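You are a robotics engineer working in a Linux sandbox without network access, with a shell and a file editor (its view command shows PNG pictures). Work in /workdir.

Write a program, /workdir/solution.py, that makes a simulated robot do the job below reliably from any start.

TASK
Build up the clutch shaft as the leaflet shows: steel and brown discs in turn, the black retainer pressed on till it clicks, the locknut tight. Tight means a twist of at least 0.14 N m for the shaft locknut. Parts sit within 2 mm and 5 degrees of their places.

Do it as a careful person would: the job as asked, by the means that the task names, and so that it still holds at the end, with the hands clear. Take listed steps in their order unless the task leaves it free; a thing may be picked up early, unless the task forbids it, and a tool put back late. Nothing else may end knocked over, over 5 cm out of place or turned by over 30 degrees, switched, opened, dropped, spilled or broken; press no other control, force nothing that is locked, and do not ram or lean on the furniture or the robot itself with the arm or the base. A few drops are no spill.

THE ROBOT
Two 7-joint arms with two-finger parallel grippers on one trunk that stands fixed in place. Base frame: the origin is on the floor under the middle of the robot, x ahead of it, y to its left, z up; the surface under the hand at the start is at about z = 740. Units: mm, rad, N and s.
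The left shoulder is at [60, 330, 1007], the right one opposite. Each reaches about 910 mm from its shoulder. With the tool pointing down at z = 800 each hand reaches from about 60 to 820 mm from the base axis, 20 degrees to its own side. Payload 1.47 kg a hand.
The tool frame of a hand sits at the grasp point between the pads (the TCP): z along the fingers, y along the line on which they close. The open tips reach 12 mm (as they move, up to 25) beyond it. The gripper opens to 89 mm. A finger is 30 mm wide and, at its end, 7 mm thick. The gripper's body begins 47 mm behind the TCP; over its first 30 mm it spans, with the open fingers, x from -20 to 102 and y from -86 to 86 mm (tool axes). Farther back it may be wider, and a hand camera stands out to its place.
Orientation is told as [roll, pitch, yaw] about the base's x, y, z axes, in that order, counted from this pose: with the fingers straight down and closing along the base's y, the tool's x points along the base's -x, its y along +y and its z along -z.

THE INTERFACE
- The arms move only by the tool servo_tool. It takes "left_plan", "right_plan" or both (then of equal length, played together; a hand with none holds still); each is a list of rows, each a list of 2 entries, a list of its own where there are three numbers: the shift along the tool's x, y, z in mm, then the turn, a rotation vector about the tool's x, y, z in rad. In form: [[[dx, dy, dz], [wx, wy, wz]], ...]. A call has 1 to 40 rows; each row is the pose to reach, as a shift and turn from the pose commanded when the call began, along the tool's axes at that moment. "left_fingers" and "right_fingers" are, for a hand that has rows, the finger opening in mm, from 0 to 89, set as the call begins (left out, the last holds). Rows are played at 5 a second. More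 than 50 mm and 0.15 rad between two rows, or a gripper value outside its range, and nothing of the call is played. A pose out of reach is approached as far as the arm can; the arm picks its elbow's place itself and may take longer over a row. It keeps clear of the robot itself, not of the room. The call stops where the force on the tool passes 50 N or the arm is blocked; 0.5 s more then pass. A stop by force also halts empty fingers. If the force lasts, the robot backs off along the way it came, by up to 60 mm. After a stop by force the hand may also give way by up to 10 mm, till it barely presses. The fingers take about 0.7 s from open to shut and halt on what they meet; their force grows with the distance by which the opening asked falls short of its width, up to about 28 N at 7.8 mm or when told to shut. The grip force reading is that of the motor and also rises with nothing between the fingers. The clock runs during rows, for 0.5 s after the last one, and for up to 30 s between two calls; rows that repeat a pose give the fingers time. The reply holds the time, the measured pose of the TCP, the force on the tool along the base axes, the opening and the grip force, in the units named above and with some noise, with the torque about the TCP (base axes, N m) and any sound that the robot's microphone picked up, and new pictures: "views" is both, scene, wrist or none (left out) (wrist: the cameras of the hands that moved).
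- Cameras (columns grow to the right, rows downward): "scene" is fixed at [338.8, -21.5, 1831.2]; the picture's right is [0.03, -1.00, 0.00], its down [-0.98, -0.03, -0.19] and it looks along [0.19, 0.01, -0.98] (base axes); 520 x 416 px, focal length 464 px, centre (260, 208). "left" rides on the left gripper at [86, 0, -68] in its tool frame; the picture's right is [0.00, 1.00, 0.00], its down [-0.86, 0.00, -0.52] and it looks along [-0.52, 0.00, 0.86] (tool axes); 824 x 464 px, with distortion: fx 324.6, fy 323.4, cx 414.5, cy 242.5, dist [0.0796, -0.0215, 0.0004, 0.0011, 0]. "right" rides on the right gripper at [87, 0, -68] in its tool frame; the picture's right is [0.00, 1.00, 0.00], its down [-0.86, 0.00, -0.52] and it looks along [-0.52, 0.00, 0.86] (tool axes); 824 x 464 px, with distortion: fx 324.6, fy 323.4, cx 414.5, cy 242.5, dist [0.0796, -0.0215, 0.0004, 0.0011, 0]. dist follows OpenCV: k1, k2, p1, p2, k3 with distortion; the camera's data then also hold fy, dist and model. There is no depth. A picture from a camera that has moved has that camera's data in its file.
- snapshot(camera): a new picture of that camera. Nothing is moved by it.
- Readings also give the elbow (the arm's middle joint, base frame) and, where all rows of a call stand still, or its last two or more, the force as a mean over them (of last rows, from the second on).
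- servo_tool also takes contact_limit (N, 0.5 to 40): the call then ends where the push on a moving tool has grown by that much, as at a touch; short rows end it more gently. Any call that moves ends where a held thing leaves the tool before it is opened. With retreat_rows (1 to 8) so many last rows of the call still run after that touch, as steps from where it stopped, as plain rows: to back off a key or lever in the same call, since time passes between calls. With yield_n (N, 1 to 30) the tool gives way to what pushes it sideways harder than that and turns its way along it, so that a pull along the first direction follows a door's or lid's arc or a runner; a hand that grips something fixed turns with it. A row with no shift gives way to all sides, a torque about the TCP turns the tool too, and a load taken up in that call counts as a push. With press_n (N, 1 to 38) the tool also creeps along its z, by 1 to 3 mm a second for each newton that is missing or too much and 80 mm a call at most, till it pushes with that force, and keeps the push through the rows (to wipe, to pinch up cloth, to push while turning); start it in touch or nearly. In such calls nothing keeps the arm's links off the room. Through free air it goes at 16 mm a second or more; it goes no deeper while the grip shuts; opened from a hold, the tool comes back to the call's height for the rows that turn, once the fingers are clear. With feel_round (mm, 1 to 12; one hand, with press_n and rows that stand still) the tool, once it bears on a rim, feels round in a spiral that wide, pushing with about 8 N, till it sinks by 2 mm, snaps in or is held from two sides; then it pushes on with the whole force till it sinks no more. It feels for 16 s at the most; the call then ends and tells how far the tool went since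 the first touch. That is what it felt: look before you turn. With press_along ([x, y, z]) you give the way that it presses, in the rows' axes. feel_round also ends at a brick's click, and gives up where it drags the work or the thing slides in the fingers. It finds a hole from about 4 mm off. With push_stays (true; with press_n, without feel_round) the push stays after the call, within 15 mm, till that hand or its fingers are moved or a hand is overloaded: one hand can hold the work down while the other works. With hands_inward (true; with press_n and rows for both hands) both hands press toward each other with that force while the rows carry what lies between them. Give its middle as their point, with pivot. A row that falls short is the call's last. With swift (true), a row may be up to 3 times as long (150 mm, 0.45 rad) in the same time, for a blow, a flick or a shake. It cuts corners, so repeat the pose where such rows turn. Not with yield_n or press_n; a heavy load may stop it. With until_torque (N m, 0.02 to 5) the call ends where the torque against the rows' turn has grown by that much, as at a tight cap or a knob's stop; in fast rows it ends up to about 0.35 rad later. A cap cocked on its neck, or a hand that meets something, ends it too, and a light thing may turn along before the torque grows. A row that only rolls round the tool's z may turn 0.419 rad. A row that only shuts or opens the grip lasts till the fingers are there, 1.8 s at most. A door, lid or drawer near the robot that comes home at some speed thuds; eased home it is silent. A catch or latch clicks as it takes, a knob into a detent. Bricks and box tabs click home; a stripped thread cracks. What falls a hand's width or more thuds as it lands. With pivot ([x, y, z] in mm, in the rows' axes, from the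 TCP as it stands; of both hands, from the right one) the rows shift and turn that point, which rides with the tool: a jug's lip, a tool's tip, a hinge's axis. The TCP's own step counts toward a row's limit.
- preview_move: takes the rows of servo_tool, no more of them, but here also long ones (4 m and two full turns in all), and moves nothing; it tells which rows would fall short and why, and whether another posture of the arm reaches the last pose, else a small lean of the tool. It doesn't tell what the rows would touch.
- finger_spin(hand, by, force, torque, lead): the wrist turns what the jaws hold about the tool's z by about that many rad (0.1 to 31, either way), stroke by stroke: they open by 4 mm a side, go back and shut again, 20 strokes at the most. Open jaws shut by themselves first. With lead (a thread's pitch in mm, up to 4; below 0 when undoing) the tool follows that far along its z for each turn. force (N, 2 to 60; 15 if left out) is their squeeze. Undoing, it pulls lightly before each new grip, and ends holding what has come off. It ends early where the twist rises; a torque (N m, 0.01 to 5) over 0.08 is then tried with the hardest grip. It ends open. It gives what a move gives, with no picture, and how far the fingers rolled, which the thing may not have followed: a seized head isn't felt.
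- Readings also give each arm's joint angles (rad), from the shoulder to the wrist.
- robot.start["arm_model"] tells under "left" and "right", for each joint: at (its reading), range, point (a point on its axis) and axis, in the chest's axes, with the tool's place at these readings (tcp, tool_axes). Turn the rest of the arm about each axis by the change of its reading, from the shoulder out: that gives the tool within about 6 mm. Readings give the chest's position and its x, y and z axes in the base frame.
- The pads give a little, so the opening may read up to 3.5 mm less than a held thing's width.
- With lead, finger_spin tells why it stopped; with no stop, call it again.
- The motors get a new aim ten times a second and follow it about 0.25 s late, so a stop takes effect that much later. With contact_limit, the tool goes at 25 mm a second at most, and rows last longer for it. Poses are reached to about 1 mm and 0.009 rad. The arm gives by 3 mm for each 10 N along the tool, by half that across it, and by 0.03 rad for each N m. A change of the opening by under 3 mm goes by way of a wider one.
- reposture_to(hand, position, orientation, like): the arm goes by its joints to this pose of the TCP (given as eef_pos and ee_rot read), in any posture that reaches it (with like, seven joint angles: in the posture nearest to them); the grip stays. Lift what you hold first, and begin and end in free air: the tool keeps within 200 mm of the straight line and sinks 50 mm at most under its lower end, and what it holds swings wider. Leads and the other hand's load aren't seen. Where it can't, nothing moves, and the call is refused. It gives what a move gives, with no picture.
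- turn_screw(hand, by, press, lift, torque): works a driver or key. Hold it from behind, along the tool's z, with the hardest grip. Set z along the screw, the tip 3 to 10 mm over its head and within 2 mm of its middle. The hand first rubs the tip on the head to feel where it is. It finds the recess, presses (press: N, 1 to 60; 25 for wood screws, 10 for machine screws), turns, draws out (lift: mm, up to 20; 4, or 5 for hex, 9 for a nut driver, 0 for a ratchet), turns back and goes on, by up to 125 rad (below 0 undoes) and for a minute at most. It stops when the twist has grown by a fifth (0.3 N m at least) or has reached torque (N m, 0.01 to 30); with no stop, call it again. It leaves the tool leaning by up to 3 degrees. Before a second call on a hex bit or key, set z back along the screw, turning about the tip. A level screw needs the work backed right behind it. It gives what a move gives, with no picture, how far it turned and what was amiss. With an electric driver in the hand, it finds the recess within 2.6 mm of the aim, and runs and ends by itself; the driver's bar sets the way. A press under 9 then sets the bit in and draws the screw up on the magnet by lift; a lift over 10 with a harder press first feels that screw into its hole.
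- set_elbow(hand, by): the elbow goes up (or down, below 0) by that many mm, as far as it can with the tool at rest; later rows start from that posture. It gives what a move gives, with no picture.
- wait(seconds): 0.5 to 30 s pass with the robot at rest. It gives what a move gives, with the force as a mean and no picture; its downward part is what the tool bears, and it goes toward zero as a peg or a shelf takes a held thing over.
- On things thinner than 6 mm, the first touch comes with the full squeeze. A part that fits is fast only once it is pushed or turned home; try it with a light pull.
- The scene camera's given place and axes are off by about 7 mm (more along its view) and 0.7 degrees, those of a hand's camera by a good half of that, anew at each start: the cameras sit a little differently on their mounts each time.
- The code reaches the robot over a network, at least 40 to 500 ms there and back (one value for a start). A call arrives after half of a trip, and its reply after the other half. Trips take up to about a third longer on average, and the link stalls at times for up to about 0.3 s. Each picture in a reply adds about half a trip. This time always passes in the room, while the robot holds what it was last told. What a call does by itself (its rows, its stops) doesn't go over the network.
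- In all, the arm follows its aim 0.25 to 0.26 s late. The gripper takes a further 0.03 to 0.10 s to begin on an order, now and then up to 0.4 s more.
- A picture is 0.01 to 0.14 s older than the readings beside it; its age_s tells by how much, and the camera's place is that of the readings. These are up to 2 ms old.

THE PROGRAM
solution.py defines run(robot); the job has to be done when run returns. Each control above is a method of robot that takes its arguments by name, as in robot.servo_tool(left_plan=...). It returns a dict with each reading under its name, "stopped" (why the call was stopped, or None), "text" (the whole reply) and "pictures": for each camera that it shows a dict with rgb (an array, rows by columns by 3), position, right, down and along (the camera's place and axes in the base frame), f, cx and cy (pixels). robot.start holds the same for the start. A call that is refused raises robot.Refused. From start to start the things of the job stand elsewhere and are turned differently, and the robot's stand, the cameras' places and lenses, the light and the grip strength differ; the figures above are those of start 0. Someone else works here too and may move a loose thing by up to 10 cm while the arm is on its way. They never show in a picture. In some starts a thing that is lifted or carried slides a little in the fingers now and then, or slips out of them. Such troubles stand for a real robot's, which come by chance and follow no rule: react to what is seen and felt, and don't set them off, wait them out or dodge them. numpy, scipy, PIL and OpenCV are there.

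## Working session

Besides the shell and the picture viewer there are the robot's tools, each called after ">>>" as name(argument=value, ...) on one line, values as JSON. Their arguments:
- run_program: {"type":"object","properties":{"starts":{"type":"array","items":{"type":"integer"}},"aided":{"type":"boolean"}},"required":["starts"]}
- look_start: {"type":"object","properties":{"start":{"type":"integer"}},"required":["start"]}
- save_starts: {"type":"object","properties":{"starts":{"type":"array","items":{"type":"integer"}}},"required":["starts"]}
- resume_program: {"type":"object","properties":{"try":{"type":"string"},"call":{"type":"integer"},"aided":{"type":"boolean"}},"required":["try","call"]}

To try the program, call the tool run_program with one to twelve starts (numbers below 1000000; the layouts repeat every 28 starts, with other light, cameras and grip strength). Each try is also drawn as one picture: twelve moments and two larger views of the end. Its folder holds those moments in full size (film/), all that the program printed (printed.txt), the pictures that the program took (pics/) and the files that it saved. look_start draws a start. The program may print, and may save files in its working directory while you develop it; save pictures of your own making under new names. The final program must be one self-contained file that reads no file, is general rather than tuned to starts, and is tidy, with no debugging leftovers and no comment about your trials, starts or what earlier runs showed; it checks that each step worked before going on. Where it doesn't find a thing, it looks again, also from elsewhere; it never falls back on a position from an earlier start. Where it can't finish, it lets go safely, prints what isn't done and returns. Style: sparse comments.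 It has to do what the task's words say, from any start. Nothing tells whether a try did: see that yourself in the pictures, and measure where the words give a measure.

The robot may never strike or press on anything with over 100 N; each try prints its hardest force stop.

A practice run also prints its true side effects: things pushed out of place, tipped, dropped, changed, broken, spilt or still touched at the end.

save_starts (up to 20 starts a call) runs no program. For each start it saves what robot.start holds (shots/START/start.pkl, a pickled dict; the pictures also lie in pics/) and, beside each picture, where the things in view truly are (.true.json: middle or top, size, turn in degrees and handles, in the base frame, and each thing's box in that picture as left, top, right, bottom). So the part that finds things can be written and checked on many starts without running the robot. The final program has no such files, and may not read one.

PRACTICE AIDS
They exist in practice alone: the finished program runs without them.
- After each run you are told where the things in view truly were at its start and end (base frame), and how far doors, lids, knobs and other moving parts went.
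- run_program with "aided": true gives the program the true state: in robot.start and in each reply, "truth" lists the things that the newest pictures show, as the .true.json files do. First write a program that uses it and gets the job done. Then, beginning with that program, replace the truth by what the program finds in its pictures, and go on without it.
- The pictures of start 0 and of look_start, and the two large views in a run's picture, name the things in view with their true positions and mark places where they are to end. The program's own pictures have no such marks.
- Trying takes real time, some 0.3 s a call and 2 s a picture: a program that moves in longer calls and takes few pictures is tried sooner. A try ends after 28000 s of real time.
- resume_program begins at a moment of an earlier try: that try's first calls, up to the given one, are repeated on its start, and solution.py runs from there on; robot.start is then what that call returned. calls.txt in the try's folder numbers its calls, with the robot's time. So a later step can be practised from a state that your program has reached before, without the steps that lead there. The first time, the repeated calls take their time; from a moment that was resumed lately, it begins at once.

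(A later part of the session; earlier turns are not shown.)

```bash
cd /workdir/dev; cat p6_plan.py dbg.py edit.py sv.py
```

```text
# ---------------------------------------------------------------- obstacles

def hand_points(opening):
    """Points on the fingers and on the body of a gripper, in its tool frame."""
    half, tip = opening / 2, tip_reach(opening)
    section = [(0, 0), (4, 0), (7.6, 0), (0, 10), (7.6, 10), (14, 11), (0, 22), (14, 26), (20, 38), (30, 52)]
    fingers = [(x, side * (half + y), tip - back) for x in (-15, -7.5, 0, 7.5, 15) for side in (-1, 1)
               for y, back in section]
    wide = max(56, half + 42)
    body = [(x, y, z) for z in (-47, -77) for x in (-20, -7, 7, 20) for y in np.linspace(-wide, wide, 11)]
    body += [(x, y, z) for z in (-47, -77, -105) for x in (38, 54, 70, 86, 102) for y in np.linspace(-42, 42, 7)]
    body += [(x, y, -back) for back, radius in ((105, 46), (140, 46), (180, 60), (220, 80), (260, 80))
             for x, y in circle(radius, 12)]
    return np.array(fingers), np.array(body)


class Terrain:
    """The height of whatever stands on the table."""

    CORNER, PITCH = np.array([100.0, -900.0]), 2.0

    def __init__(self, heights=None):
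        self.heights = np.full((560, 900), TABLE_Z, np.float32) if heights is None else heights.copy()

    def add(self, points, top=None):
        """A convex body; top is its height, or gives it for each place."""
        cells = (points[:, :2] - self.CORNER) / self.PITCH
        mask = np.zeros(self.heights.shape, np.uint8)
        cv2.fillConvexPoly(mask, cv2.convexHull(np.round(cells[:, ::-1]).astype(np.int32)), 1)
        cells = np.nonzero(mask)
        top = top(np.stack(cells, 1) * self.PITCH + self.CORNER) if callable(top) else top or points[:, 2].max()
        self.heights[cells] = np.maximum(self.heights[cells], top)

    def add_round(self, place, radius, top):
        self.add(place[:2] + circle(radius, 24), top)

    @cached_property
    def grown(self):
        return [cv2.dilate(self.heights, cv2.getStructuringElement(cv2.MORPH_ELLIPSE, (n, n))) for n in (3, 9)]

    def under(self, points, heights):
        cells = np.round((points[..., :2] - self.CORNER) / self.PITCH).astype(int)
        return heights[np.clip(cells[..., 0], 0, len(heights) - 1), np.clip(cells[..., 1], 0, heights.shape[1] - 1)]

    def above(self, poses, points, wide=True):
        points = points @ poses[:, :3, :3].swapaxes(1, 2) + poses[:, None, :3, 3]
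        return (points[..., 2] - self.under(points, self.grown[wide])).min(1)

    def clearance(self, poses, opening, load=None):
        points = np.concatenate(hand_points(opening) + (() if load is None else (load,)))
        return self.above(np.asarray(poses), points)

    def free_spots(self, near, radius):
        """Level places around a point, with room for the fingers."""
        spots = near + grid(np.arange(-180, 200, 20.0), np.arange(-320, 321, 20.0)).reshape(-1, 3)
        spots[:, 2] = self.under(spots, self.heights)
        inner, outer = (self.under(spots[:, None, :2] + np.concatenate([circle(k * r, 24) for k in (0.3, 0.55, 0.8, 1)]),
                                   self.grown[0]) - spots[:, 2:] for r in (radius + 20, radius + 45))
        return spots[(abs(inner).max(1) < 1) & (outer.max(1) < 1) & np.isin(spots[:, 2], (TABLE_Z, BOARD_Z))]


def find_leaflet(cloud, views, board):
    """The pose of the leaflet, which leans back behind the board."""
    local = apply(inverse(board), cloud)
    points = cloud[(local[:, 0] > 150) & (abs(local[:, 1]) < 330) & (local[:, 2] > 25)]
    if len(points) < 30:
        return None
    trios = points[np.random.default_rng(0).integers(len(points), size=(300, 3))]
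    normals = unit(np.cross(trios[:, 1] - trios[:, 0], trios[:, 2] - trios[:, 0]))
    near = (abs(normals @ points.T - (normals * trios[:, 0]).sum(1)[:, None]) < 3) & normals.any(1)[:, None]
    points = points[near[near.sum(1).argmax()]]
    middle = points.mean(0)
    normal = np.linalg.svd(points - middle, full_matrices=False)[2][2]
    normal *= np.sign(normal[2])
    across = unit(np.cross(UP, normal))
    uphill = np.cross(normal, across)
    middle += across * np.percentile((points - middle) @ across, [1, 99]).mean()
    middle += uphill * ((TABLE_Z - middle[2]) / uphill[2] + LEAFLET_SIZE[1])
    T = frame(middle, np.c_[across, uphill, normal])
    shifts = np.arange(-60, 61, 2.0)[:, None] * across
    poses = np.array([shifted(T, shift) for shift in shifts])
    return poses[support(LEAFLET, LEAFLET.edges, poses, views, 1.5)[0].argmax()]


def clutter_in(cloud, board, parts):
    """Points on other things beside the board."""
    local = apply(inverse(board), cloud)
    points = cloud[(abs(local[:, 1]) > 385) & (abs(local[:, 1]) < 560) & (local[:, 2] > 0) & (local[:, 2] < 200)]
    for part in parts:
        points = points[np.linalg.norm((points - part.place)[:, :2], axis=1) > part.shape.radius + 25]
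    return points[(np.linalg.norm(points[:, None] - points, axis=2) < 20).sum(1) > 4]


def fixed_terrain(board, basket, leaflet, clutter):
    terrain = Terrain()
    terrain.add(apply(board, BOARD.edges[:, :3]), BOARD_Z)
    for side in (-1, 1):
        terrain.add(apply(board, [(x, side * y, 0) for x in (-600, 600) for y in (520, 1100)]), TABLE_Z + 165)
    terrain.add(apply(board, [(x, y, 0) for x in (390, 800) for y in (-900, 900)]), TABLE_Z + 330)
    if leaflet is None:
        terrain.add(apply(board, [(x, y, 0) for x in (160, 400) for y in (-240, 240)]), TABLE_Z + 270)
    else:
        corners = apply(leaflet, [(x, y, 0) for x, y in product(*((-half - 4, half + 4) for half in LEAFLET_SIZE))])
        terrain.add(corners, lambda xy: leaflet[2, 3] + 4 - (xy - leaflet[:2, 3]) @ leaflet[:2, 2] / leaflet[2, 2])
    for point in clutter:
        terrain.add_round(point, 14, point[2] + 8)
    terrain.add(apply(basket, np.c_[SQUARE * 70 / 55, np.zeros(4)]), BOARD_Z + 12)
    for _, radius, _, high in BASKET.rings[1:]:
        terrain.add_round(basket[:3, 3], radius + 1, BOARD_Z + BASKET.height / 2 + high)
    return terrain


# ---------------------------------------------------------------- ways to hold a part

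class Hold:
    """The pads bear on a band of the part's side. tips: where they end, above the part's foot, when it is fitted."""

    def __init__(self, width, low, high, tips=None, ways=24, offset=0.0, lean=0.14, aside=(0,)):
        self.width, self.low, self.high, self.tips = width, low, high, tips
        self.angles = offset + 2 * PI * np.arange(ways) / ways
        self.lean, self.aside = lean, aside


HOLDS = {
    PISTON: [Hold(22.4, 10.7, 21.6, 12.4, lean=0.08), Hold(55.6, 0, 10.7)],
    SPRING: [Hold(29.6, 0, 14, 8, lean=0.08)],
    RETAINER: [Hold(29.8, 0, 8, 2.4, lean=0.08)],
    HUB: [Hold(37.6, 0, 29, 21, ways=6), Hold(40.6, 0, 29, ways=6, offset=PI / 6)],
    STEEL: [Hold(68.4, 0, 3, -0.8, ways=4, lean=0.36, aside=(0, -7, 7))],
    BROWN: [Hold(55.2, 0, 3, -0.6, lean=0.36, aside=(0, -5, 5, -9, 9))],
    BACKING: [Hold(68.4, 0, 8, 2.5, ways=4, lean=0.36, aside=(0, -7, 7))],
    WASHER: [Hold(28, 0, 3, -0.7, lean=0.08)],
    PINION: [Hold(51, 0, 16, 6, lean=0.22)],
    BEARING: [Hold(31.8, 0, 10, 3, lean=0.14)],
    NUT: [Hold(21.4, 2.5, 14, 4.5, ways=6, lean=0), Hold(28, 0, 2.5)],
}
SET_DOWN_LEANS = (-1.0, 0.25)


def backed(poses, by):
    return poses @ frame([0, 0, -by])


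def set_down_lean(shape, in_hand):
    """The lean at which to put a held part down, and how far from upright the part is then."""
    lean = np.arctan2(-in_hand[..., 0, 2], -in_hand[..., 2, 2])
    if shape.reversible:
        lean = wrap(lean - np.mean(SET_DOWN_LEANS), PI) + np.mean(SET_DOWN_LEANS)
    else:
        lean = wrap(lean - np.mean(SET_DOWN_LEANS)) + np.mean(SET_DOWN_LEANS)
    return np.clip(lean, *SET_DOWN_LEANS), abs(lean - np.clip(lean, *SET_DOWN_LEANS))


@cache
def grasps(shape, hold, fitting):
    """Poses of the tool in a part's frame, with their costs: those that can fit it, or all that merely hold it."""
    middle, tip, band = (hold.low + hold.high) / 2, tip_reach(hold.width), hold.high - hold.low
    if fitting:
        leans = [lean for lean in np.arange(-5, 6) * 0.07 if abs(lean) <= hold.lean + 1e-6]
        ways = [(lean, aside, (middle - hold.tips - higher) * np.cos(lean), 0.3 * abs(higher))
                for lean, aside, higher in product(leans, hold.aside, (0, -0.8, 0.8, 1.4))]
    else:
        ways = list(product(np.radians(np.arange(-180, 180, 7.5)), (0, -4, 4, -8, 8, -10.5, 10.5),
                            (-4, -1, 1, 2.5, 4, 5.5, 7, 10, 14), [0]))
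    lean, aside, deep, cost = np.array(ways).T
    axis = np.c_[-np.sin(lean), 0 * lean, -np.cos(lean)]
    centre = np.c_[aside, 0 * lean, tip - deep]
    line = centre[:, None] + np.linspace(-0.5, 0.5, 15)[:, None] * band * axis[:, None]
    covered = ((abs(line[..., 0]) < 15 - 2 * abs(axis[:, 2:])) & (tip - line[..., 2] >= 2 * abs(axis[:, :1]))).mean(1) * band
    good = covered >= min(0.45 * band, 4.5)
    R = Rotation.from_rotvec(np.outer(lean, [0, -1, 0])).as_matrix() @ TOOL_DOWN
    poses = np.tile(np.eye(4), (len(R), 1, 1))
    poses[:, :3, :3], poses[:, :3, 3] = R, (middle - shape.height / 2) * UP - np.einsum("nij,nj->ni", R, centre)
    points = hand_points(hold.width)[0] @ R.swapaxes(1, 2) + poses[:, None, :3, 3]
    for _, outer, low, high in shape.rings[shape.rings[:, 1] > hold.width / 2 + 1]:
        good &= ~((np.linalg.norm(points[..., :2], axis=2) < outer + 5)
                  & (points[..., 2] > low - 0.8) & (points[..., 2] < high + 0.8)).any(1)
    if fitting:
        cost = cost + 0.3 * np.maximum(0, hold.tips - shape.height / 2 - points[..., 2].min(1))
    else:
        cost = cost + 1.5 * np.maximum(0, 1 - covered / min(band, 9)) + 0.1 * np.maximum(0, 5 - deep)
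        cost = cost + 3 * set_down_lean(shape, np.linalg.inv(poses))[1]
    return (np.concatenate([frame(R=about_z(angle)) @ poses[good] for angle in hold.angles]),
            np.tile((cost + 0.04 * abs(aside))[good], len(hold.angles)))


Plan = namedtuple("Plan", "cost arm hold grasp opening fitting")


def plan_grasps(arm, part, hold, terrain, seat_cost=None):
    """Grasps that the arm can reach without touching anything; with seat_cost, only those that can fit the part."""
    fitting = seat_cost is not None
    local, cost = grasps(part.shape, hold, fitting)
    poses = part.pose @ local
    cost = cost + np.maximum(arm.strain(poses), arm.strain(backed(poses, 45)))
    cost += 0.8 * np.arccos(np.clip(-poses[:, 2, 2], -1, 1))
    cost += seat_cost(arm, local) if fitting else 2 * abs(poses[:, 2, 1])
    keep = np.nonzero((cost < 50) & (poses[:, 2, 2] < -0.3))[0]
    plans = []
    for spare in (14, 8):
        opening = min(89, hold.width + spare)
        tips = np.concatenate([hand_points(width)[0] for width in (hold.width, opening)])
        room = terrain.above(poses[keep], tips, wide=False)
        some, room = keep[room > 0.5], room[room > 0.5]
        body = np.min([terrain.above(backed(poses[some], by), hand_points(opening)[1]) for by in (0, 45)], axis=0)
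        way_in = np.min([terrain.above(backed(poses[some], by), tips, wide=False) for by in (10, 25, 45)], axis=0)
        extra = 0.4 * np.maximum(0, 2.2 - room) + 0.05 * np.maximum(0, 20 - body) + 0.1 * (14 - spare)
        plans += [Plan(cost[k] + more, arm, hold, local[k], opening, fitting)
                  for k, more, fine in zip(some, extra, (body > 4) & (way_in > 2)) if fine]
    return plans


def viewpoints(arm, place, terrain, distances):
    """Poses from which the hand camera sees a place, with the directions towards it and the costs."""
    bearing, poses, costs = arm.bearing(place), [], []
    for roll, lean, row, away in product(np.arange(0.8, 5.6, 0.39), (0, 0.3, 0.6, -0.25), (-0.35, -0.1, 0.2), distances):
        R = about_z(bearing) @ turn([0, -lean, 0]) @ about_z(arm.side * roll) @ TOOL_DOWN
        poses.append(frame(place - R @ apply(View.MOUNT, away * unit([0, row, 1])), R))
        costs.append(away / 100 + 0.5 * abs(lean))
    poses = np.array(poses)
    rays = (poses @ View.MOUNT)[:, :3, 3] - place
    targets = place + np.c_[circle(18, 6), np.full(6, 6)]
    lines = targets[:, None] + rays[:, None, None] * np.linspace(0.08, 0.7, 16)[:, None]
    costs = np.array(costs) + 3 * (terrain.under(lines, terrain.heights) > lines[..., 2]).any(2).mean(1)
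    costs += arm.strain(poses) + 100 * (terrain.clearance(poses, 89) < 30)
    return poses[costs < 50], unit(rays[costs < 50]), costs[costs < 50]


import pickle as _pk, time as _tm, traceback as _tb
_LOG=open('log.txt','w')
def log(*a): print(*a,file=_LOG,flush=True)
class _Spy:
    def __init__(s,r):
        s.__dict__.update(r=r,shots=[],last=r.start,tag='',n=0)
    def __getattr__(s,k):
        f=getattr(s.r,k)
        if k in('start','Refused'): return f
        def g(**a):
            s.__dict__['n']+=1
            try: r=f(**a)
            except s.r.Refused as e:
                log('      REFUSED',k,e); raise
            if 'time_s' in r: s.__dict__['last']=r
            L=s.last
            if k=='preview_move':
                if 'short' in r['text']: log(f'      #{s.n} preview',r['text'][:170].replace('\n',' '))
            elif k!='snapshot':
                h=a.get('hand') or ('left' if 'left_plan' in a else 'right')
                extra=' | '.join(l for l in r['text'].split('\n') if not l.startswith(('left','right','chest','time'))).split('; the commanded')[0].replace('the force on the tool changed by as much as was asked','touch')
                log(f"      #{s.n} {L['time_s']:.0f}s",h[0],k[:5],L[h+'_eef_pos'],L[h+'_ee_rot'],'F',L[h+'_contact_force'],'w',L[h+'_grip_width'],L[h+'_grasp_force'],'q',np.array(L[h+'_joint angles'])[[0,1,2,4,6]],extra)
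            for c,p in r.get('pictures',{}).items():
                q=dict(p); q['rgb']=cv2.imencode('.png',p['rgb'])[1]
                s.shots.append(dict(cam=c,pic=q,n=s.n,tag=s.tag,truth=r.get('truth'),read={x:y for x,y in L.items() if x not in('pictures','truth','text')}))
                log(f'      #{s.n} pic {len(s.shots)-1} {c}')
            return r
        return g
    def save(s): _pk.dump(s.shots,open('shots.pkl','wb'))


np.set_printoptions(precision=2,suppress=True,linewidth=200)
_S=[]
def spy(r):
    _S.append(_Spy(r)); return _S[0]
_KEY={'piston':'piston','spring':'return spring','retainer':'retainer','hub':'hub','steel disc':'steel disc','brown disc':'brown','backing disc':'backing','washer':'washer','pinion':'pinion','bearing':'bearing','locknut':'locknut','basket':'basket'}
def compare(shape,T,tag,match):
    out=f"  {tag} {shape.name} {T[:3,3]} tilt {np.degrees(angle_between(T[:3,2],UP)):.0f} yaw {np.degrees(heading(T)):.0f} m {match:.2f}"
    for shot in _S[0].shots[::-1][:18]:
        c=[t for t in shot['truth'] or [] if _KEY[shape.name] in t['name'] and 'size' in t]
        if c:
            t=min(c,key=lambda t:np.linalg.norm(t['centre']-T[:3,3]))
            if np.linalg.norm(t['centre']-T[:3,3])<40 or len(c)==1 and 'disc' not in shape.name:
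                out+=f" | err {T[:3,3]-t['centre']} true tilt {t.get('tilt')}"+(f" dyaw {np.degrees(wrap(heading(T)-np.radians(t['yaw']),2*PI/shape.order)):.1f}" if shape.order else ''); break
    log(out)
def sub(f,*pairs):
    s=open('/workdir/dev/'+f).read()
    for a,b in zip(pairs[::2],pairs[1::2]):
        assert s.count(a)==1,(f,a,s.count(a))
        s=s.replace(a,b)
    open('/workdir/dev/'+f,'w').write(s)
def between(f,a,b,new):
    s=open('/workdir/dev/'+f).read()
    assert s.count(a)==1,(f,a,s.count(a))
    i=s.index(a); j=s.index(b,i+len(a)) if b else len(s)
    open('/workdir/dev/'+f,'w').write(s[:i]+new+s[j:])
# sv.py RUN centre(x,y,z|B) radius idx...  -> crops
from data import *
d=sys.argv[1]; S=pickle.load(open(f'/workdir/runs/{d}/shots.pkl','rb')); c=np.array(eval(sys.argv[2]),float); r=float(sys.argv[3]); ims=[]
for i in sys.argv[4:]:
    x=S[int(i)]; p=dict(x['pic']); p['rgb']=cv2.imdecode(p['rgb'],1); v=View(p,0,np.zeros(6))
    im=crop(v,c,r,380,gamma=.7); cv2.putText(im,i,(4,16),0,.6,(255,255,0),2); ims.append(im)
    print(i,[(t['name'].split()[-2:],t['centre'],t.get('yaw'),t.get('tilt')) for t in x['truth'] or [] if 'size' in t and np.linalg.norm((t['centre']-c)[:2])<r])
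montage(ims,min(3,len(ims)))
```

```bash
cd /workdir/dev; sed -n 1,300p p7_job.py
```

```text
# ---------------------------------------------------------------- the job

RIM_Z, SHAFT_Z = BOARD_Z + 69, BOARD_Z + 118
LOWEST_TCP = SHAFT_Z - 46
DISCS = (STEEL, BROWN, BACKING)

# Heights over the board: of a part's foot on its seat, and of its foot once it is past all that could catch it.
Step = namedtuple("Step", "shape seat entered")
STEPS = [Step(PISTON, 30, 60), Step(SPRING, 41, 50.5), Step(RETAINER, 55, 61.5), Step(HUB, 42, 54),
         Step(STEEL, 41, 68.4), Step(BROWN, 43.8, 70), Step(STEEL, 46.6, 68.4), Step(BROWN, 49.4, 70),
         Step(STEEL, 52.2, 68.4), Step(BROWN, 55, 70), Step(BACKING, 58, 68), Step(WASHER, 71, 80),
         Step(PINION, 74, 80), Step(BEARING, 90, 94), Step(NUT, 101, 113)]

# Place (for the left hand), yaw and lean of the tool.
SURVEY = [((400, 300, 1030), 0.3, -0.15), ((450, 110, 1020), 0.15, 0), ((590, 60, 1000), 1.1, 0),
          ((660, 140, 990), 0.05, 0), ((720, 200, 1000), 0.3, 0.45), ((670, 380, 990), 0.5, 0),
          ((560, 230, 1010), 1.9, 0), ((500, 280, 1020), 3.1, 0)]
NUT_TORQUE = 0.25


def home(arm):
    return tool_pose([330, arm.side * 450, 1020], arm.side * 1.0)


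def raised(arm, T, z):
    """The pose lifted to a height, and drawn towards the shoulder as far as the reach asks."""
    if T[2, 3] >= z:
        return T
    T, inward = shifted(T, (z - T[2, 3]) * UP), -about_z(arm.bearing(T[:3, 3]))[:, 0]
    return next((P for P in (shifted(T, by * inward) for by in range(0, 150, 5)) if arm.slack(P) > 12), T)


def solid(shape):
    return shape.hull * np.r_[[shape.radius / shape.rings[:, 1].max()] * 2, 1]


class Load:
    """A part in a hand; its pose is in the tool's frame."""

    def __init__(self, plan, shape, pose):
        self.arm, self.width, self.shape, self.pose = plan.arm, plan.hold.width, shape, pose

    @property
    def points(self):
        return apply(self.pose, solid(self.shape))

    @property
    def held(self):
        return -4.5 < self.arm.opening - self.width < 4

    @property
    def foot(self):
        return (self.arm.measured() @ self.pose)[2, 3] - self.shape.height / 2


class Job:
    def __init__(self, robot):
        self.arms = [Arm(robot, name) for name in SIDE]
        self.arm, self.load, self.basket, self.hub = self.arms[0], None, None, None
        self.ground, self.loose, self.todo = Terrain(), [], list(STEPS)
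        self.dice = np.random.default_rng(1)

    # ------------------------------------------------------------ getting about

    def terrain(self, without=None):
        terrain = Terrain(self.ground.heights)
        for part in self.loose:
            if part is not without:
                terrain.add(apply(part.pose, solid(part.shape)))
        return terrain

    def use(self, arm):
        if arm is not self.arm:
            self.park(self.arm)
            self.arm = arm

    def park(self, arm):
        if not self.travel(arm, home(arm)):
            self.straighten(arm)
            if not arm.reposture(home(arm)):
                raise Trouble(f"the {arm.name} hand finds no way back")

    def routes(self, arm, goal):
        yield [goal]
        for z in (850, 900, 940, 1000):
            yield [raised(arm, arm.aim, z), raised(arm, goal, z), goal]
        for yaw in (1.0, 2.5):
            middle = tool_pose([450, arm.side * 250, 1020], arm.side * yaw)
            yield [raised(arm, backed(arm.aim, 30), 950), middle, raised(arm, backed(goal, 30), 950), goal]

    def straighten(self, arm):
        """Undoes the twist that builds up in the shoulder, high over everything."""
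        above = raised(arm, arm.aim, 920)
        high = raised(arm, shifted(above, [min(0, self.basket[0, 3] + 120 - above[0, 3]), 0, 0]), 980)
        arm.move(above, high, step=30)
        if arm.aim[2, 3] > 915 or arm.aim[2, 3] > 830 and not self.over_shaft(arm):
            arm.reposture(high)
        self.check_load()

    def travel(self, arm, goal, opening=None, then=()):
        """Takes the first route that is clear and in reach; tells whether the hand got there."""
        terrain, load = self.terrain(), self.load if self.load and self.load.arm is arm else None
        if arm.twist > 0.9 and np.linalg.norm((goal - arm.aim)[:3] * [100, 100, 100, 1]) > 40:
            self.straighten(arm)
        for stops in self.routes(arm, goal):
            poses = [arm.aim] + arm.path(stops, step=12)
            room = np.min([terrain.clearance(poses, width, load and load.points)
                           for width in (arm.opening, opening or arm.opening)], axis=0)
            if room.min() > min(20, room[0] - 2, room[-1] - 2) and arm.can_follow(stops + list(then)):
                arrived = arm.move(*stops, step=30 if load else 45, rest=1, fingers=opening)
                self.check_load()
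                if arm.reading["stopped"]:
                    raise Mishap(f"the {arm.name} hand was stopped on its way")
                return arrived
        log("   no route", arm.name, goal[:3, 3], arm.split(goal))  #D
        return False

    def check_load(self):
        load = self.load
        if load and not load.held:
            self.load = None
            below = frame([*load.arm.aim[:2, 3], BOARD_Z + load.shape.height / 2])
            self.loose.append(Sighting(load.shape, below, []))
            raise Mishap(f"the {load.shape.name} slipped from the fingers")

    # ------------------------------------------------------------ looking

    def survey(self):
        views, cloud = [], []
        for arm in self.arms:
            arm.reposture(home(arm))
        for arm in self.arms:
            own = []
            for (x, y, z), yaw, lean in SURVEY:
                arm.move(tool_pose([x, arm.side * y, z], arm.side * yaw, lean), rest=1, fingers=89)
                own.append(arm.look())
            arm.move(home(arm))
            arm.mount_error, points = calibrate(own)
            arm.grey = table_colour(own)
            for view in own:
                view.grey = arm.grey
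            views, cloud = views + own, cloud + [points]
            log("calibrated", arm.name, arm.mount_error)  #D
        basket, cloud = find_basket(views), np.concatenate(cloud)
        if basket is None or basket.match < 0.3:
            raise Trouble("the clutch basket was not found")
        self.basket = frame([*basket.place[:2], BOARD_Z + BASKET.height / 2], about_z(heading(basket.pose)))
        board = find_board(self.basket, views)
        self.find([step.shape for step in self.todo], views, self.whole_area())
        self.ground = fixed_terrain(board, self.basket, find_leaflet(cloud, views, board),
                                    clutter_in(cloud, board, self.loose))
        for part in self.loose:
            if part.shape in PEGGED and part.place[2] > PEG_Z - 3:
                self.ground.add_round(part.place, part.shape.rings[0, 1] - 6, PEG_Z + 1)
        compare(BASKET, self.basket, "survey", basket.match)  #D

    def whole_area(self):
        return grid(np.arange(300, 950, 2.0), self.basket[1, 3] + np.arange(-500, 500, 2.0), BOARD_Z + 3)

    def find(self, shapes, views, area):
        found = find_parts(shapes, views, area, self.loose + [Sighting(BASKET, self.basket, [])])
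        for part in found: compare(part.shape, part.pose, "found", part.match)  #D
        self.loose += found
        return found

    def look_at(self, arm, place, terrain, earlier=(), axis=UP, distances=(185, 230, 290), chance=0.0):
        """A picture of a place, taken well apart from the earlier ones; None if there is no way to one."""
        self.use(arm)
        poses, rays, costs = viewpoints(arm, place, terrain, distances)
        costs += 1.5 * (1 - abs(rays @ axis)) + chance * self.dice.random(len(costs))
        costs += 0.15 * (1 - poses[:, :3, 0] @ arm.aim[:3, 0])
        for view in earlier:
            costs += 4 * np.maximum(0, 0.65 - np.arccos(np.clip(rays @ unit(view.eye - place), -1, 1)))
        for k in np.argsort(costs)[:8]:
            if self.travel(arm, poses[k], 89):
                return arm.look()
        return None

    def nearest_arm(self, place):
        return min(self.arms, key=lambda arm: np.linalg.norm(arm.shoulder - place) - 60 * (arm is self.arm))

    def search_around(self, shape, place):
        """Looks for a part that is not where it was."""
        views = []
        for offset in ((0, 0), (0, 0), (70, 60), (70, -60), (-70, 0)):
            spot = np.r_[place[:2] + offset, BOARD_Z]
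            views.append(self.look_at(self.nearest_arm(place), spot, self.terrain(), views, distances=(270, 320), chance=0.5))
            views = [view for view in views if view]
        steps = np.arange(-170, 170, 2.0)
        return views and self.find([shape], views, grid(place[0] + steps, place[1] + steps, BOARD_Z + 3))

    def search_everywhere(self):
        views = []
        for arm in sorted(self.arms, key=lambda arm: arm is not self.arm):
            for x, y in product((420, 610, 800), (70, 230, 390)):
                spot = np.array([x, self.basket[1, 3] + arm.side * y, BOARD_Z])
                views.append(self.look_at(arm, spot, self.terrain(), views[-2:], distances=(270, 320), chance=1.5))
                views = [view for view in views if view]
        self.loose = []
        self.find([step.shape for step in self.todo], views, self.whole_area())

    def study(self, arm, part, chance):
        """Sees a part from close by. Returns the new sighting, if the part is still there, and the pictures."""
        views, shape = [], part.shape
        self.loose.remove(part)
        for _ in range(2):
            self.loose.append(part)
            try:
                view = self.look_at(arm, part.place, self.terrain(part), views, part.pose[:3, 2], chance=chance)
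            finally:
                self.loose.remove(part)
            views += [view] if view else []
        blockers = [(BASKET.rings, self.basket)]
        levels = (TABLE_Z, BOARD_Z) + (PEG_Z,) * (shape in PEGGED)
        seen = views and search_at(shape, part.place, views, levels, within=14, tries=4, blockers=blockers)
        if views and part.length:
            again = polish(shape, part.pose, views, blockers)
            if colour_fits(shape, again.pose, views, blockers) and (not seen or merit(again) > merit(seen)):
                seen = again
        if seen: compare(shape, seen.pose, "close", seen.match)  #D
        if not seen or seen.match < 0.36 * shape.crispness or not rests(seen):
            return None, views
        self.loose.append(settled(seen, views, blockers))
        return self.loose[-1], views

    # ------------------------------------------------------------ picking up

    def seats(self, step):
        """The poses that a part may have on its seat."""
        first = self.hub if step.shape is BROWN else self.basket
        count = 6 if step.shape is BROWN else 12 if step.seat + step.shape.height > 70 else 4
        place = [*self.basket[:2, 3], BOARD_Z + step.seat + step.shape.height / 2]
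        return np.array([frame(place, about_z(heading(first) + 2 * PI * k / count)) for k in range(count)])

    def seat_poses(self, step, grasp):
        """The tool's poses for each grasp at each seat. Deep in the basket, the fingers need its slots."""
        if step.shape not in DISCS:
            spin = np.zeros(grasp.shape) + np.eye(4)
            across = unit(grasp[..., :2, 1])
            spin[..., 0, :2], spin[..., 1, :2] = across[..., ::-1] * [1, -1], across
            grasp = spin @ grasp
        return self.seats(step) @ grasp[..., None, :, :]

    def seat_strain(self, arm, step, grasp):
        poses = self.seat_poses(step, grasp)
        return np.maximum(arm.strain(poses), arm.strain(frame((SHAFT_Z + 12 - BOARD_Z - step.seat) * UP) @ poses))

    def plans(self, part, step):
        """Ways to pick a part up, the best first. Those that cannot fit it serve to lay it down elsewhere."""
        terrain, holds = self.terrain(part), HOLDS[part.shape]
        plans = [plan for arm in self.arms for plan in plan_grasps(
            arm, part, holds[0], terrain, lambda arm, grasp: self.seat_strain(arm, step, grasp).min(-1))]
        if not any(plan.cost < 3 for plan in plans):
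            plans += [plan._replace(cost=plan.cost + 3) for arm, hold in product(self.arms, holds)
                      for plan in plan_grasps(arm, part, hold, terrain)]
        return sorted(plans, key=lambda plan: plan.cost)

    def fetch(self, step, chance):
        """Picks up the part for a step; tells whether it is held so that it can be fitted."""
        shape = step.shape
        if not any(part.shape is shape for part in self.loose):
            self.search_everywhere()
        options = [(part, self.plans(part, step)) for part in self.loose if part.shape is shape]
        if not options:
            raise Mishap(f"the {shape.name} was not found")
        part, plans = min(options, key=lambda option: option[1][0].cost if option[1] else 100)
        seen, views = self.study(plans[0].arm if plans else self.nearest_arm(part.place), part, chance)
        if not seen:
            self.search_around(shape, part.place)
            raise Mishap(f"the {shape.name} is not where it was")
        plans = sorted(self.plans(seen, step), key=lambda plan: plan.cost + 0.5 * (plan.arm is not self.arm)
                       + chance * self.dice.random())
        tried = []
        for plan in plans:
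            pose = seen.pose @ plan.grasp
            if len(tried) < 10 and all(arm is not plan.arm or np.linalg.norm(R - pose[:3, :3]) > 0.15 for arm, R in tried):
                tried.append((plan.arm, pose[:3, :3]))
                self.use(plan.arm)
                log("  plan", plan.arm.name, round(plan.cost, 2), plan.fitting, plan.opening, inverse(plan.grasp)[:3, 2:].T.ravel())  #D
                if self.travel(plan.arm, backed(pose, 45), plan.opening, then=[pose]):
                    self.grasp(seen, plan, views)
                    return plan.fitting
        raise Mishap(f"the {shape.name} is out of reach")

    def grasp(self, part, plan, views):
        arm, shape, blockers = plan.arm, part.shape, [(BASKET.rings, self.basket)]
        view = arm.look()
        pose = settled(Sighting(shape, snap(shape, shape.edges, part.pose, views + [view], (1.2, 0.8, 0.5), blockers),
                                views + [view], blockers), views + [view], blockers).pose
        match = Sighting(shape, pose, [view], blockers).match
        compare(shape, pose, "before", match)  #D
        if match < 0.22 * shape.crispness:
            raise Mishap(f"the {shape.name} has moved")
        goal = pose @ plan.grasp
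        arm.move(backed(goal, 22), step=20)
        if not arm.move(goal, step=3, contact_limit=4):
            if distance(arm.aim, goal) > 2.5:
                arm.move(backed(goal, 45), step=10)
```

```bash
cd /workdir/dev; sed -n 300,570p p7_job.py
```

```text
                arm.move(backed(goal, 45), step=10)
                raise Mishap(f"the fingers met something on their way to the {shape.name}")
            arm.move(backed(arm.aim, 0.6 + tip_reach(plan.hold.width) - tip_reach(plan.opening)))
        arm.grip(0)
        offset = apply(inverse(arm.measured()), goal[:3, 3]) * [1, 0, 1]
        load = Load(plan, shape, shifted(inverse(plan.grasp), offset))
        if not load.held:
            arm.grip(max(plan.opening, arm.opening + 5))
            arm.move(backed(goal, 45), step=10)
            raise Mishap(f"the {shape.name} was not gripped as meant")
        self.loose.remove(part)
        self.load = load
        arm.move(shifted(arm.aim, 12 * UP), shifted(backed(arm.aim, 30), 20 * UP), step=8)
        self.check_load()

    def see_load(self):
        """Finds how the part really sits in the fingers. Returns the picture."""
        load, view = self.load, self.load.arm.look()
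        shape, axes, guess = load.shape, view.tool[:3, :3], view.tool @ load.pose
        fits = [Sighting(shape, snap(shape, shape.edges, guess, [view], (1.5, 1, 0.6, 0.4), prior=(
            guess, axes, [1.5, 0.3, 0.4, 0.02, 0.03, 0.05])), [view])]
        poses = [frame(guess[:3, 3], turn(pitch * axes[:, 1]) @ guess[:3, :3]) for pitch in np.arange(-0.75, 0.8, 0.15)]
        shifts = grid(np.arange(-9, 9.1, 1.0), np.arange(-9, 9.1, 1.5)).reshape(-1, 3)[:, [0, 2, 1]] @ axes.T
        found, expected = support(shape, shape.rough, np.array(poses), [view], shape.grain, shifts)
        scores = (found - 0.2 * expected) / np.sqrt(expected + 30)
        for k in np.argsort(-scores.max(1))[:3]:
            start = shifted(poses[k], shifts[scores[k].argmax()])
            fits.append(polish(shape, start, [view], prior=(start, axes, [3, 0.3, 2, 0.02, 0.15, 0.1])))
        best = max(fits, key=lambda fit: merit(fit) * (1.2 if fit is fits[0] else 1))
        compare(shape, best.pose, f"in hand {fits.index(best)} {np.array([f.match for f in fits])} moved {(inverse(view.tool) @ best.pose - load.pose)[:3, 2:].T.ravel()}", best.match)  #D
        if best.match > 0.2 * shape.crispness:
            load.pose = inverse(view.tool) @ best.pose
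        return view

    def set_down(self):
        """Lays the held part on a free spot, as near to upright as the hand can."""
        load, arm, terrain = self.load, self.load.arm, self.terrain()
        self.see_load()
        lean = set_down_lean(load.shape, load.pose)[0]
        lowest = apply(tool_pose([0, 0, 0], 0, lean), np.r_[hand_points(load.width)[0], load.points])[:, 2].min()
        spots = terrain.free_spots(self.basket[:3, 3], load.shape.radius)
        reach = [np.minimum(other.slack(np.array([tool_pose(spot + 40 * UP) for spot in spots])),
                            other.slack(tool_pose([*self.basket[:2, 3], SHAFT_Z + 40]))) for other in self.arms]
        costs = np.maximum(0, 45 - np.max(reach, axis=0)) / 15 + np.linalg.norm((spots - self.basket[:3, 3])[:, :2], axis=1) / 200
        poses = []
        for spot, yaw in product(spots, np.arange(0, 2 * PI, PI / 8)):
            R = tool_pose(spot, yaw, lean)[:3, :3]
            poses.append(frame(spot - R @ load.pose[:3, 3] * [1, 1, 0] - lowest * UP, R))
        poses = np.array(poses)
        costs = np.repeat(costs, 16) + arm.strain(poses) + 0.2 * (1 - poses[:, :3, 0] @ arm.aim[:3, 0])
        costs += 0.2 * np.maximum(0, 20 - terrain.above(poses, hand_points(load.width + 14)[1]))
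        for k in np.argsort(costs)[:60:5]:
            if self.travel(arm, shifted(poses[k], 30 * UP), then=[poses[k]]):
                arm.move(shifted(poses[k], 10 * UP), step=10)
                arm.move(shifted(poses[k], -5 * UP), step=1.5, contact_limit=3)
                self.check_load()
                self.loose.append(Sighting(load.shape, arm.measured() @ load.pose, []))
                self.load = None
                arm.grip(load.width + 14)
                arm.move(shifted(backed(arm.aim, 40), 15 * UP), step=10)
                return
        raise Trouble(f"there is no place to lay the {load.shape.name} down")

    # ------------------------------------------------------------ fitting

    def see_basket(self, view, step):
        """The basket has play in its cleats, and the hub turns on the shaft."""
        blockers = [(self.load.shape.rings, view.tool @ self.load.pose)]
        blockers += [(done.shape.rings, self.seats(done)[0]) for done in STEPS[:-len(self.todo)] if done.seat > 69]
        self.basket = snap(BASKET, BASKET.edges, self.basket, [view], (1.5, 1, 0.6, 0.4), blockers,
                           (self.basket, np.eye(3), [0.7, 0.7, 0.01, 1e-4, 1e-4, 0.01]))
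        compare(BASKET, self.basket, "hover", Sighting(BASKET, self.basket, [view], blockers).match)  #D
        if step.shape is BROWN:
            blockers.append((BASKET.rings, self.basket))
            hub = best_turn(HUB, frame([*self.basket[:2, 3], self.hub[2, 3]], self.hub[:3, :3]), [view], blockers)
            self.hub = snap(HUB, HUB.edges, hub, [view], (1, 0.6, 0.4), blockers,
                            (hub, np.eye(3), [0.5, 0.5, 0.01, 1e-4, 1e-4, 0.2]))
            compare(HUB, self.hub, "hover", Sighting(HUB, self.hub, [view], blockers).match)  #D

    def target(self, step, chance=0.0):
        """Poses of the tool that put the held part on its seat, the best first."""
        arm, grasp = self.load.arm, inverse(self.load.pose)
        poses = self.seat_poses(step, grasp)
        costs = self.seat_strain(arm, step, grasp) + 0.3 * (1 - poses[:, :3, 0] @ arm.aim[:3, 0])
        costs += chance * self.dice.random(len(costs))
        return [poses[k] for k in np.argsort(costs) if costs[k] < 50]

    def hover(self, step, chance):
        """Brings the held part over the shaft. Returns the tool's pose for its seat."""
        load, arm, lift = self.load, self.load.arm, (SHAFT_Z + 12 - BOARD_Z - step.seat) * UP
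        if not any(self.travel(arm, shifted(pose, lift)) for pose in self.target(step, chance)):
            return None
        self.see_basket(self.see_load(), step)
        if abs(set_down_lean(load.shape, load.pose)[0]) > HOLDS[load.shape][0].lean + 0.12 or load.pose[2, 2] > -0.85:
            return None
        return next((pose for pose in self.target(step) if self.travel(arm, shifted(pose, lift - 8 * UP))), None)

    def insert(self, step, seated):
        """Lowers the held part down the shaft; tells whether it got far enough to be let go."""
        load, arm = self.load, self.load.arm
        tips = apply(seated, hand_points(load.width)[0])[:, 2].min()
        floor = {SPRING: RIM_Z - 14, HUB: RIM_Z + 1.5}.get(step.shape, 0)
        goal = shifted(seated, max(-1.5, LOWEST_TCP - seated[2, 3], floor - tips) * UP)
        margin = max(0, BOARD_Z + step.seat - tips) if step.shape in DISCS else 0

        def entered():
            self.check_load()
            log("   foot", round(load.foot, 1), "margin", round(margin, 1))  #D
            return load.foot - margin < BOARD_Z + step.entered

        arm.move(goal, step=2, contact_limit=4)
        if entered():
            return True
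        arm.move(rest=3, press_n=6, feel_round=3, press_along=(-arm.aim[2, :3]).tolist())
        arm.resync()
        return entered()

    def let_go(self):
        load, arm = self.load, self.load.arm
        self.load = None
        arm.grip(load.width + (4.5 if load.shape in (SPRING, RETAINER) else 7))
        arm.move(rest=1)

    def touch(self, arm, start, depth, force):
        """Lowers the finger tips onto what is below them. Returns its height."""
        arm.move(shifted(start, -depth * UP), step=2.5, contact_limit=force)
        height = arm.measured()[2, 3] - tip_reach(arm.opening)
        arm.move(start, step=15)
        return height

    def upright(self, choices):
        """Goes to the easiest of the choices, each a list of poses, with either hand."""
        costs = [(arm.strain(np.array(poses)).max() + (arm is not self.arm) + 0.3 * (1 - poses[0][:3, 0] @ arm.aim[:3, 0]), n, k)
                 for n, arm in enumerate(self.arms) for k, poses in enumerate(choices)]
        return [(self.arms[n], choices[k]) for cost, n, k in sorted(costs) if cost < 50]

    def press_on_shaft(self, step, force):
        """Presses a part home with a finger tip on either side of the shaft. Returns the height of its top."""
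        top = BOARD_Z + step.seat + step.shape.height
        opening = 19 if top < RIM_Z else 16
        z = max(top + 22, RIM_Z + 14, self.arm.aim[2, 3] - 10 if self.over_shaft(self.arm) else 0) + tip_reach(opening)
        if self.over_shaft(self.arm) and self.arm.aim[2, 2] < -0.999:
            arm, start = self.arm, frame([*self.basket[:2, 3], z], self.arm.aim[:3, :3])
            start = frame(start[:3, 3], turn(swing(start[:3, 2], -UP)) @ start[:3, :3])
            arm.move(start, step=12)
            arm.grip(opening)
        else:
            self.withdraw()
            choices = [[tool_pose([*self.basket[:2, 3], SHAFT_Z + 38], yaw)] for yaw in np.arange(0, 2 * PI, PI / 6)]
            arm, (start,) = self.reach_any(choices, opening)
        return self.touch(arm, start, start[2, 3] - max(LOWEST_TCP, top - 4 + tip_reach(opening)), force)

    def press_through_slots(self, step, pair, force):
        """Presses a disc home with one finger, through two opposite slots. Returns the greater height of its top."""
        self.withdraw()
        opening, top = 30, BOARD_Z + step.seat + step.shape.height
        axes = frame([*self.basket[:2, 3], SHAFT_Z + 38], about_z(heading(self.basket) + pair * PI / 2))
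        arm, starts = self.reach_any([[axes @ tool_pose([end * 38.5, side * (opening / 2 + 4.2), 0], flip) for end in (-1, 1)]
                                      for flip, side in product((0, PI), (-1, 1))], opening)
        heights = []
        for start in starts:
            def tips_at(z):
                return shifted(start, (z + tip_reach(opening) - start[2, 3]) * UP)

            arm.move(start, tips_at(RIM_Z + 14), step=25)
            if arm.move(tips_at(max(RIM_Z - 7, top - 4)), step=2.5, contact_limit=force) and top < RIM_Z - 5:
                # The finger is thicker higher up, and fits the slot only with its pad close to the slot's edge.
                aside = axes[:3, 1] * np.sign(apply(inverse(axes), start[:3, 3])[1])
                arm.move(shifted(arm.aim, 6 * aside), step=0.8, contact_limit=2)
                start = frame([*(arm.aim[:2, 3] - 0.8 * aside[:2]), start[2, 3]], start[:3, :3])
                arm.move(tips_at(RIM_Z - 7), tips_at(max(LOWEST_TCP + 1 - tip_reach(opening), top - 4)),
                         step=2.5, contact_limit=force)
            heights.append(arm.measured()[2, 3] - tip_reach(arm.opening))
            arm.move(start, step=15)
        log("   heights", np.array(heights) - top)  #D
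        return max(heights)

    def reach_any(self, choices, opening):
        for arm, poses in self.upright(choices):
            self.use(arm)
            if self.travel(arm, poses[0], opening, then=poses[1:]):
                return arm, poses
        raise Trouble("neither hand reaches the basket")

    def over_shaft(self, arm):
        return np.linalg.norm((arm.aim - self.basket)[:2, 3]) < 25

    def withdraw(self):
        """Lifts the hand straight off the shaft."""
        arm = self.arm
        if self.over_shaft(arm) and arm.aim[2, 3] < SHAFT_Z + 36:
            arm.move(shifted(arm.aim, (SHAFT_Z + 38 - arm.aim[2, 3]) * UP), step=15)

    def seated(self, step):
        """Presses a part home; tells whether its top is then where it belongs."""
        top = BOARD_Z + step.seat + step.shape.height
        for attempt in range(4):
            force = (12 if step.shape is RETAINER else 5) + 4 * attempt
            if step.shape in DISCS:
                height = self.press_through_slots(step, attempt % 2, force)
            else:
                height = self.press_on_shaft(step, force)
            log("   top", round(height - top, 1))  #D
            if height < max(top + 1.6, LOWEST_TCP - 22.5):
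                break
        self.withdraw()
        return top - 2.2 < height < max(top + 1.6, LOWEST_TCP - 22.5)

    def tighten(self):
        arm = self.load.arm
        self.load = None
        for _ in range(8):
            reply = arm.call("finger_spin", hand=arm.name, by=12, lead=1.5, torque=NUT_TORQUE)
            arm.resync()
            if "rose to the torque" in reply["text"]:
                return True
        return False

    def fit(self, step):
        shape = step.shape
        for attempt in range(12):
            try:
                log("STEP", shape.name, attempt)  #D
                if not self.fetch(step, min(attempt, 3) * 0.3):
                    self.set_down()
                    continue
                for retry in range(3):
                    seat = self.hover(step, 0.6 * retry)
                    if seat is None:
                        break
                    self.arm.heard = ""
                    if self.insert(step, seat):
                        if shape is HUB:
                            self.hub = seat @ self.load.pose
                        if shape is NUT and not self.tighten():
                            raise Trouble("the locknut does not come tight")
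                        if self.load:
                            self.let_go()
                        if not self.seated(step):
                            raise Trouble(f"the {shape.name} does not sit at its place")
                        self.ground.add(apply(self.seats(step)[0], solid(shape)))
                        return
                    self.arm.move(shifted(self.arm.aim, (SHAFT_Z + 12 - self.load.foot) * UP), step=10)
                    self.check_load()
                self.set_down()
            except Mishap as mishap:
                print(f"Trying again: {mishap}.")
                log("MISHAP", mishap)  #D
                self.withdraw()
                if self.load:
                    self.set_down()
        raise Trouble(f"the {shape.name} could not be fitted")


def run(robot):
    robot = spy(robot)  #D
    job = Job(robot)
    try:
        job.survey()
        while job.todo:
            job.fit(job.todo[0])
            job.todo.pop(0)
        print("The clutch shaft is built up and the locknut is tight.")
    except Trouble as trouble:
        print(f"Not done: {trouble}. Still to fit: {', '.join(step.shape.name for step in job.todo)}.")
    except Exception: log(_tb.format_exc()); print(_tb.format_exc()[-600:])  #D
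    robot.save()  #D
    job.withdraw()
    job.park(job.arm)
```

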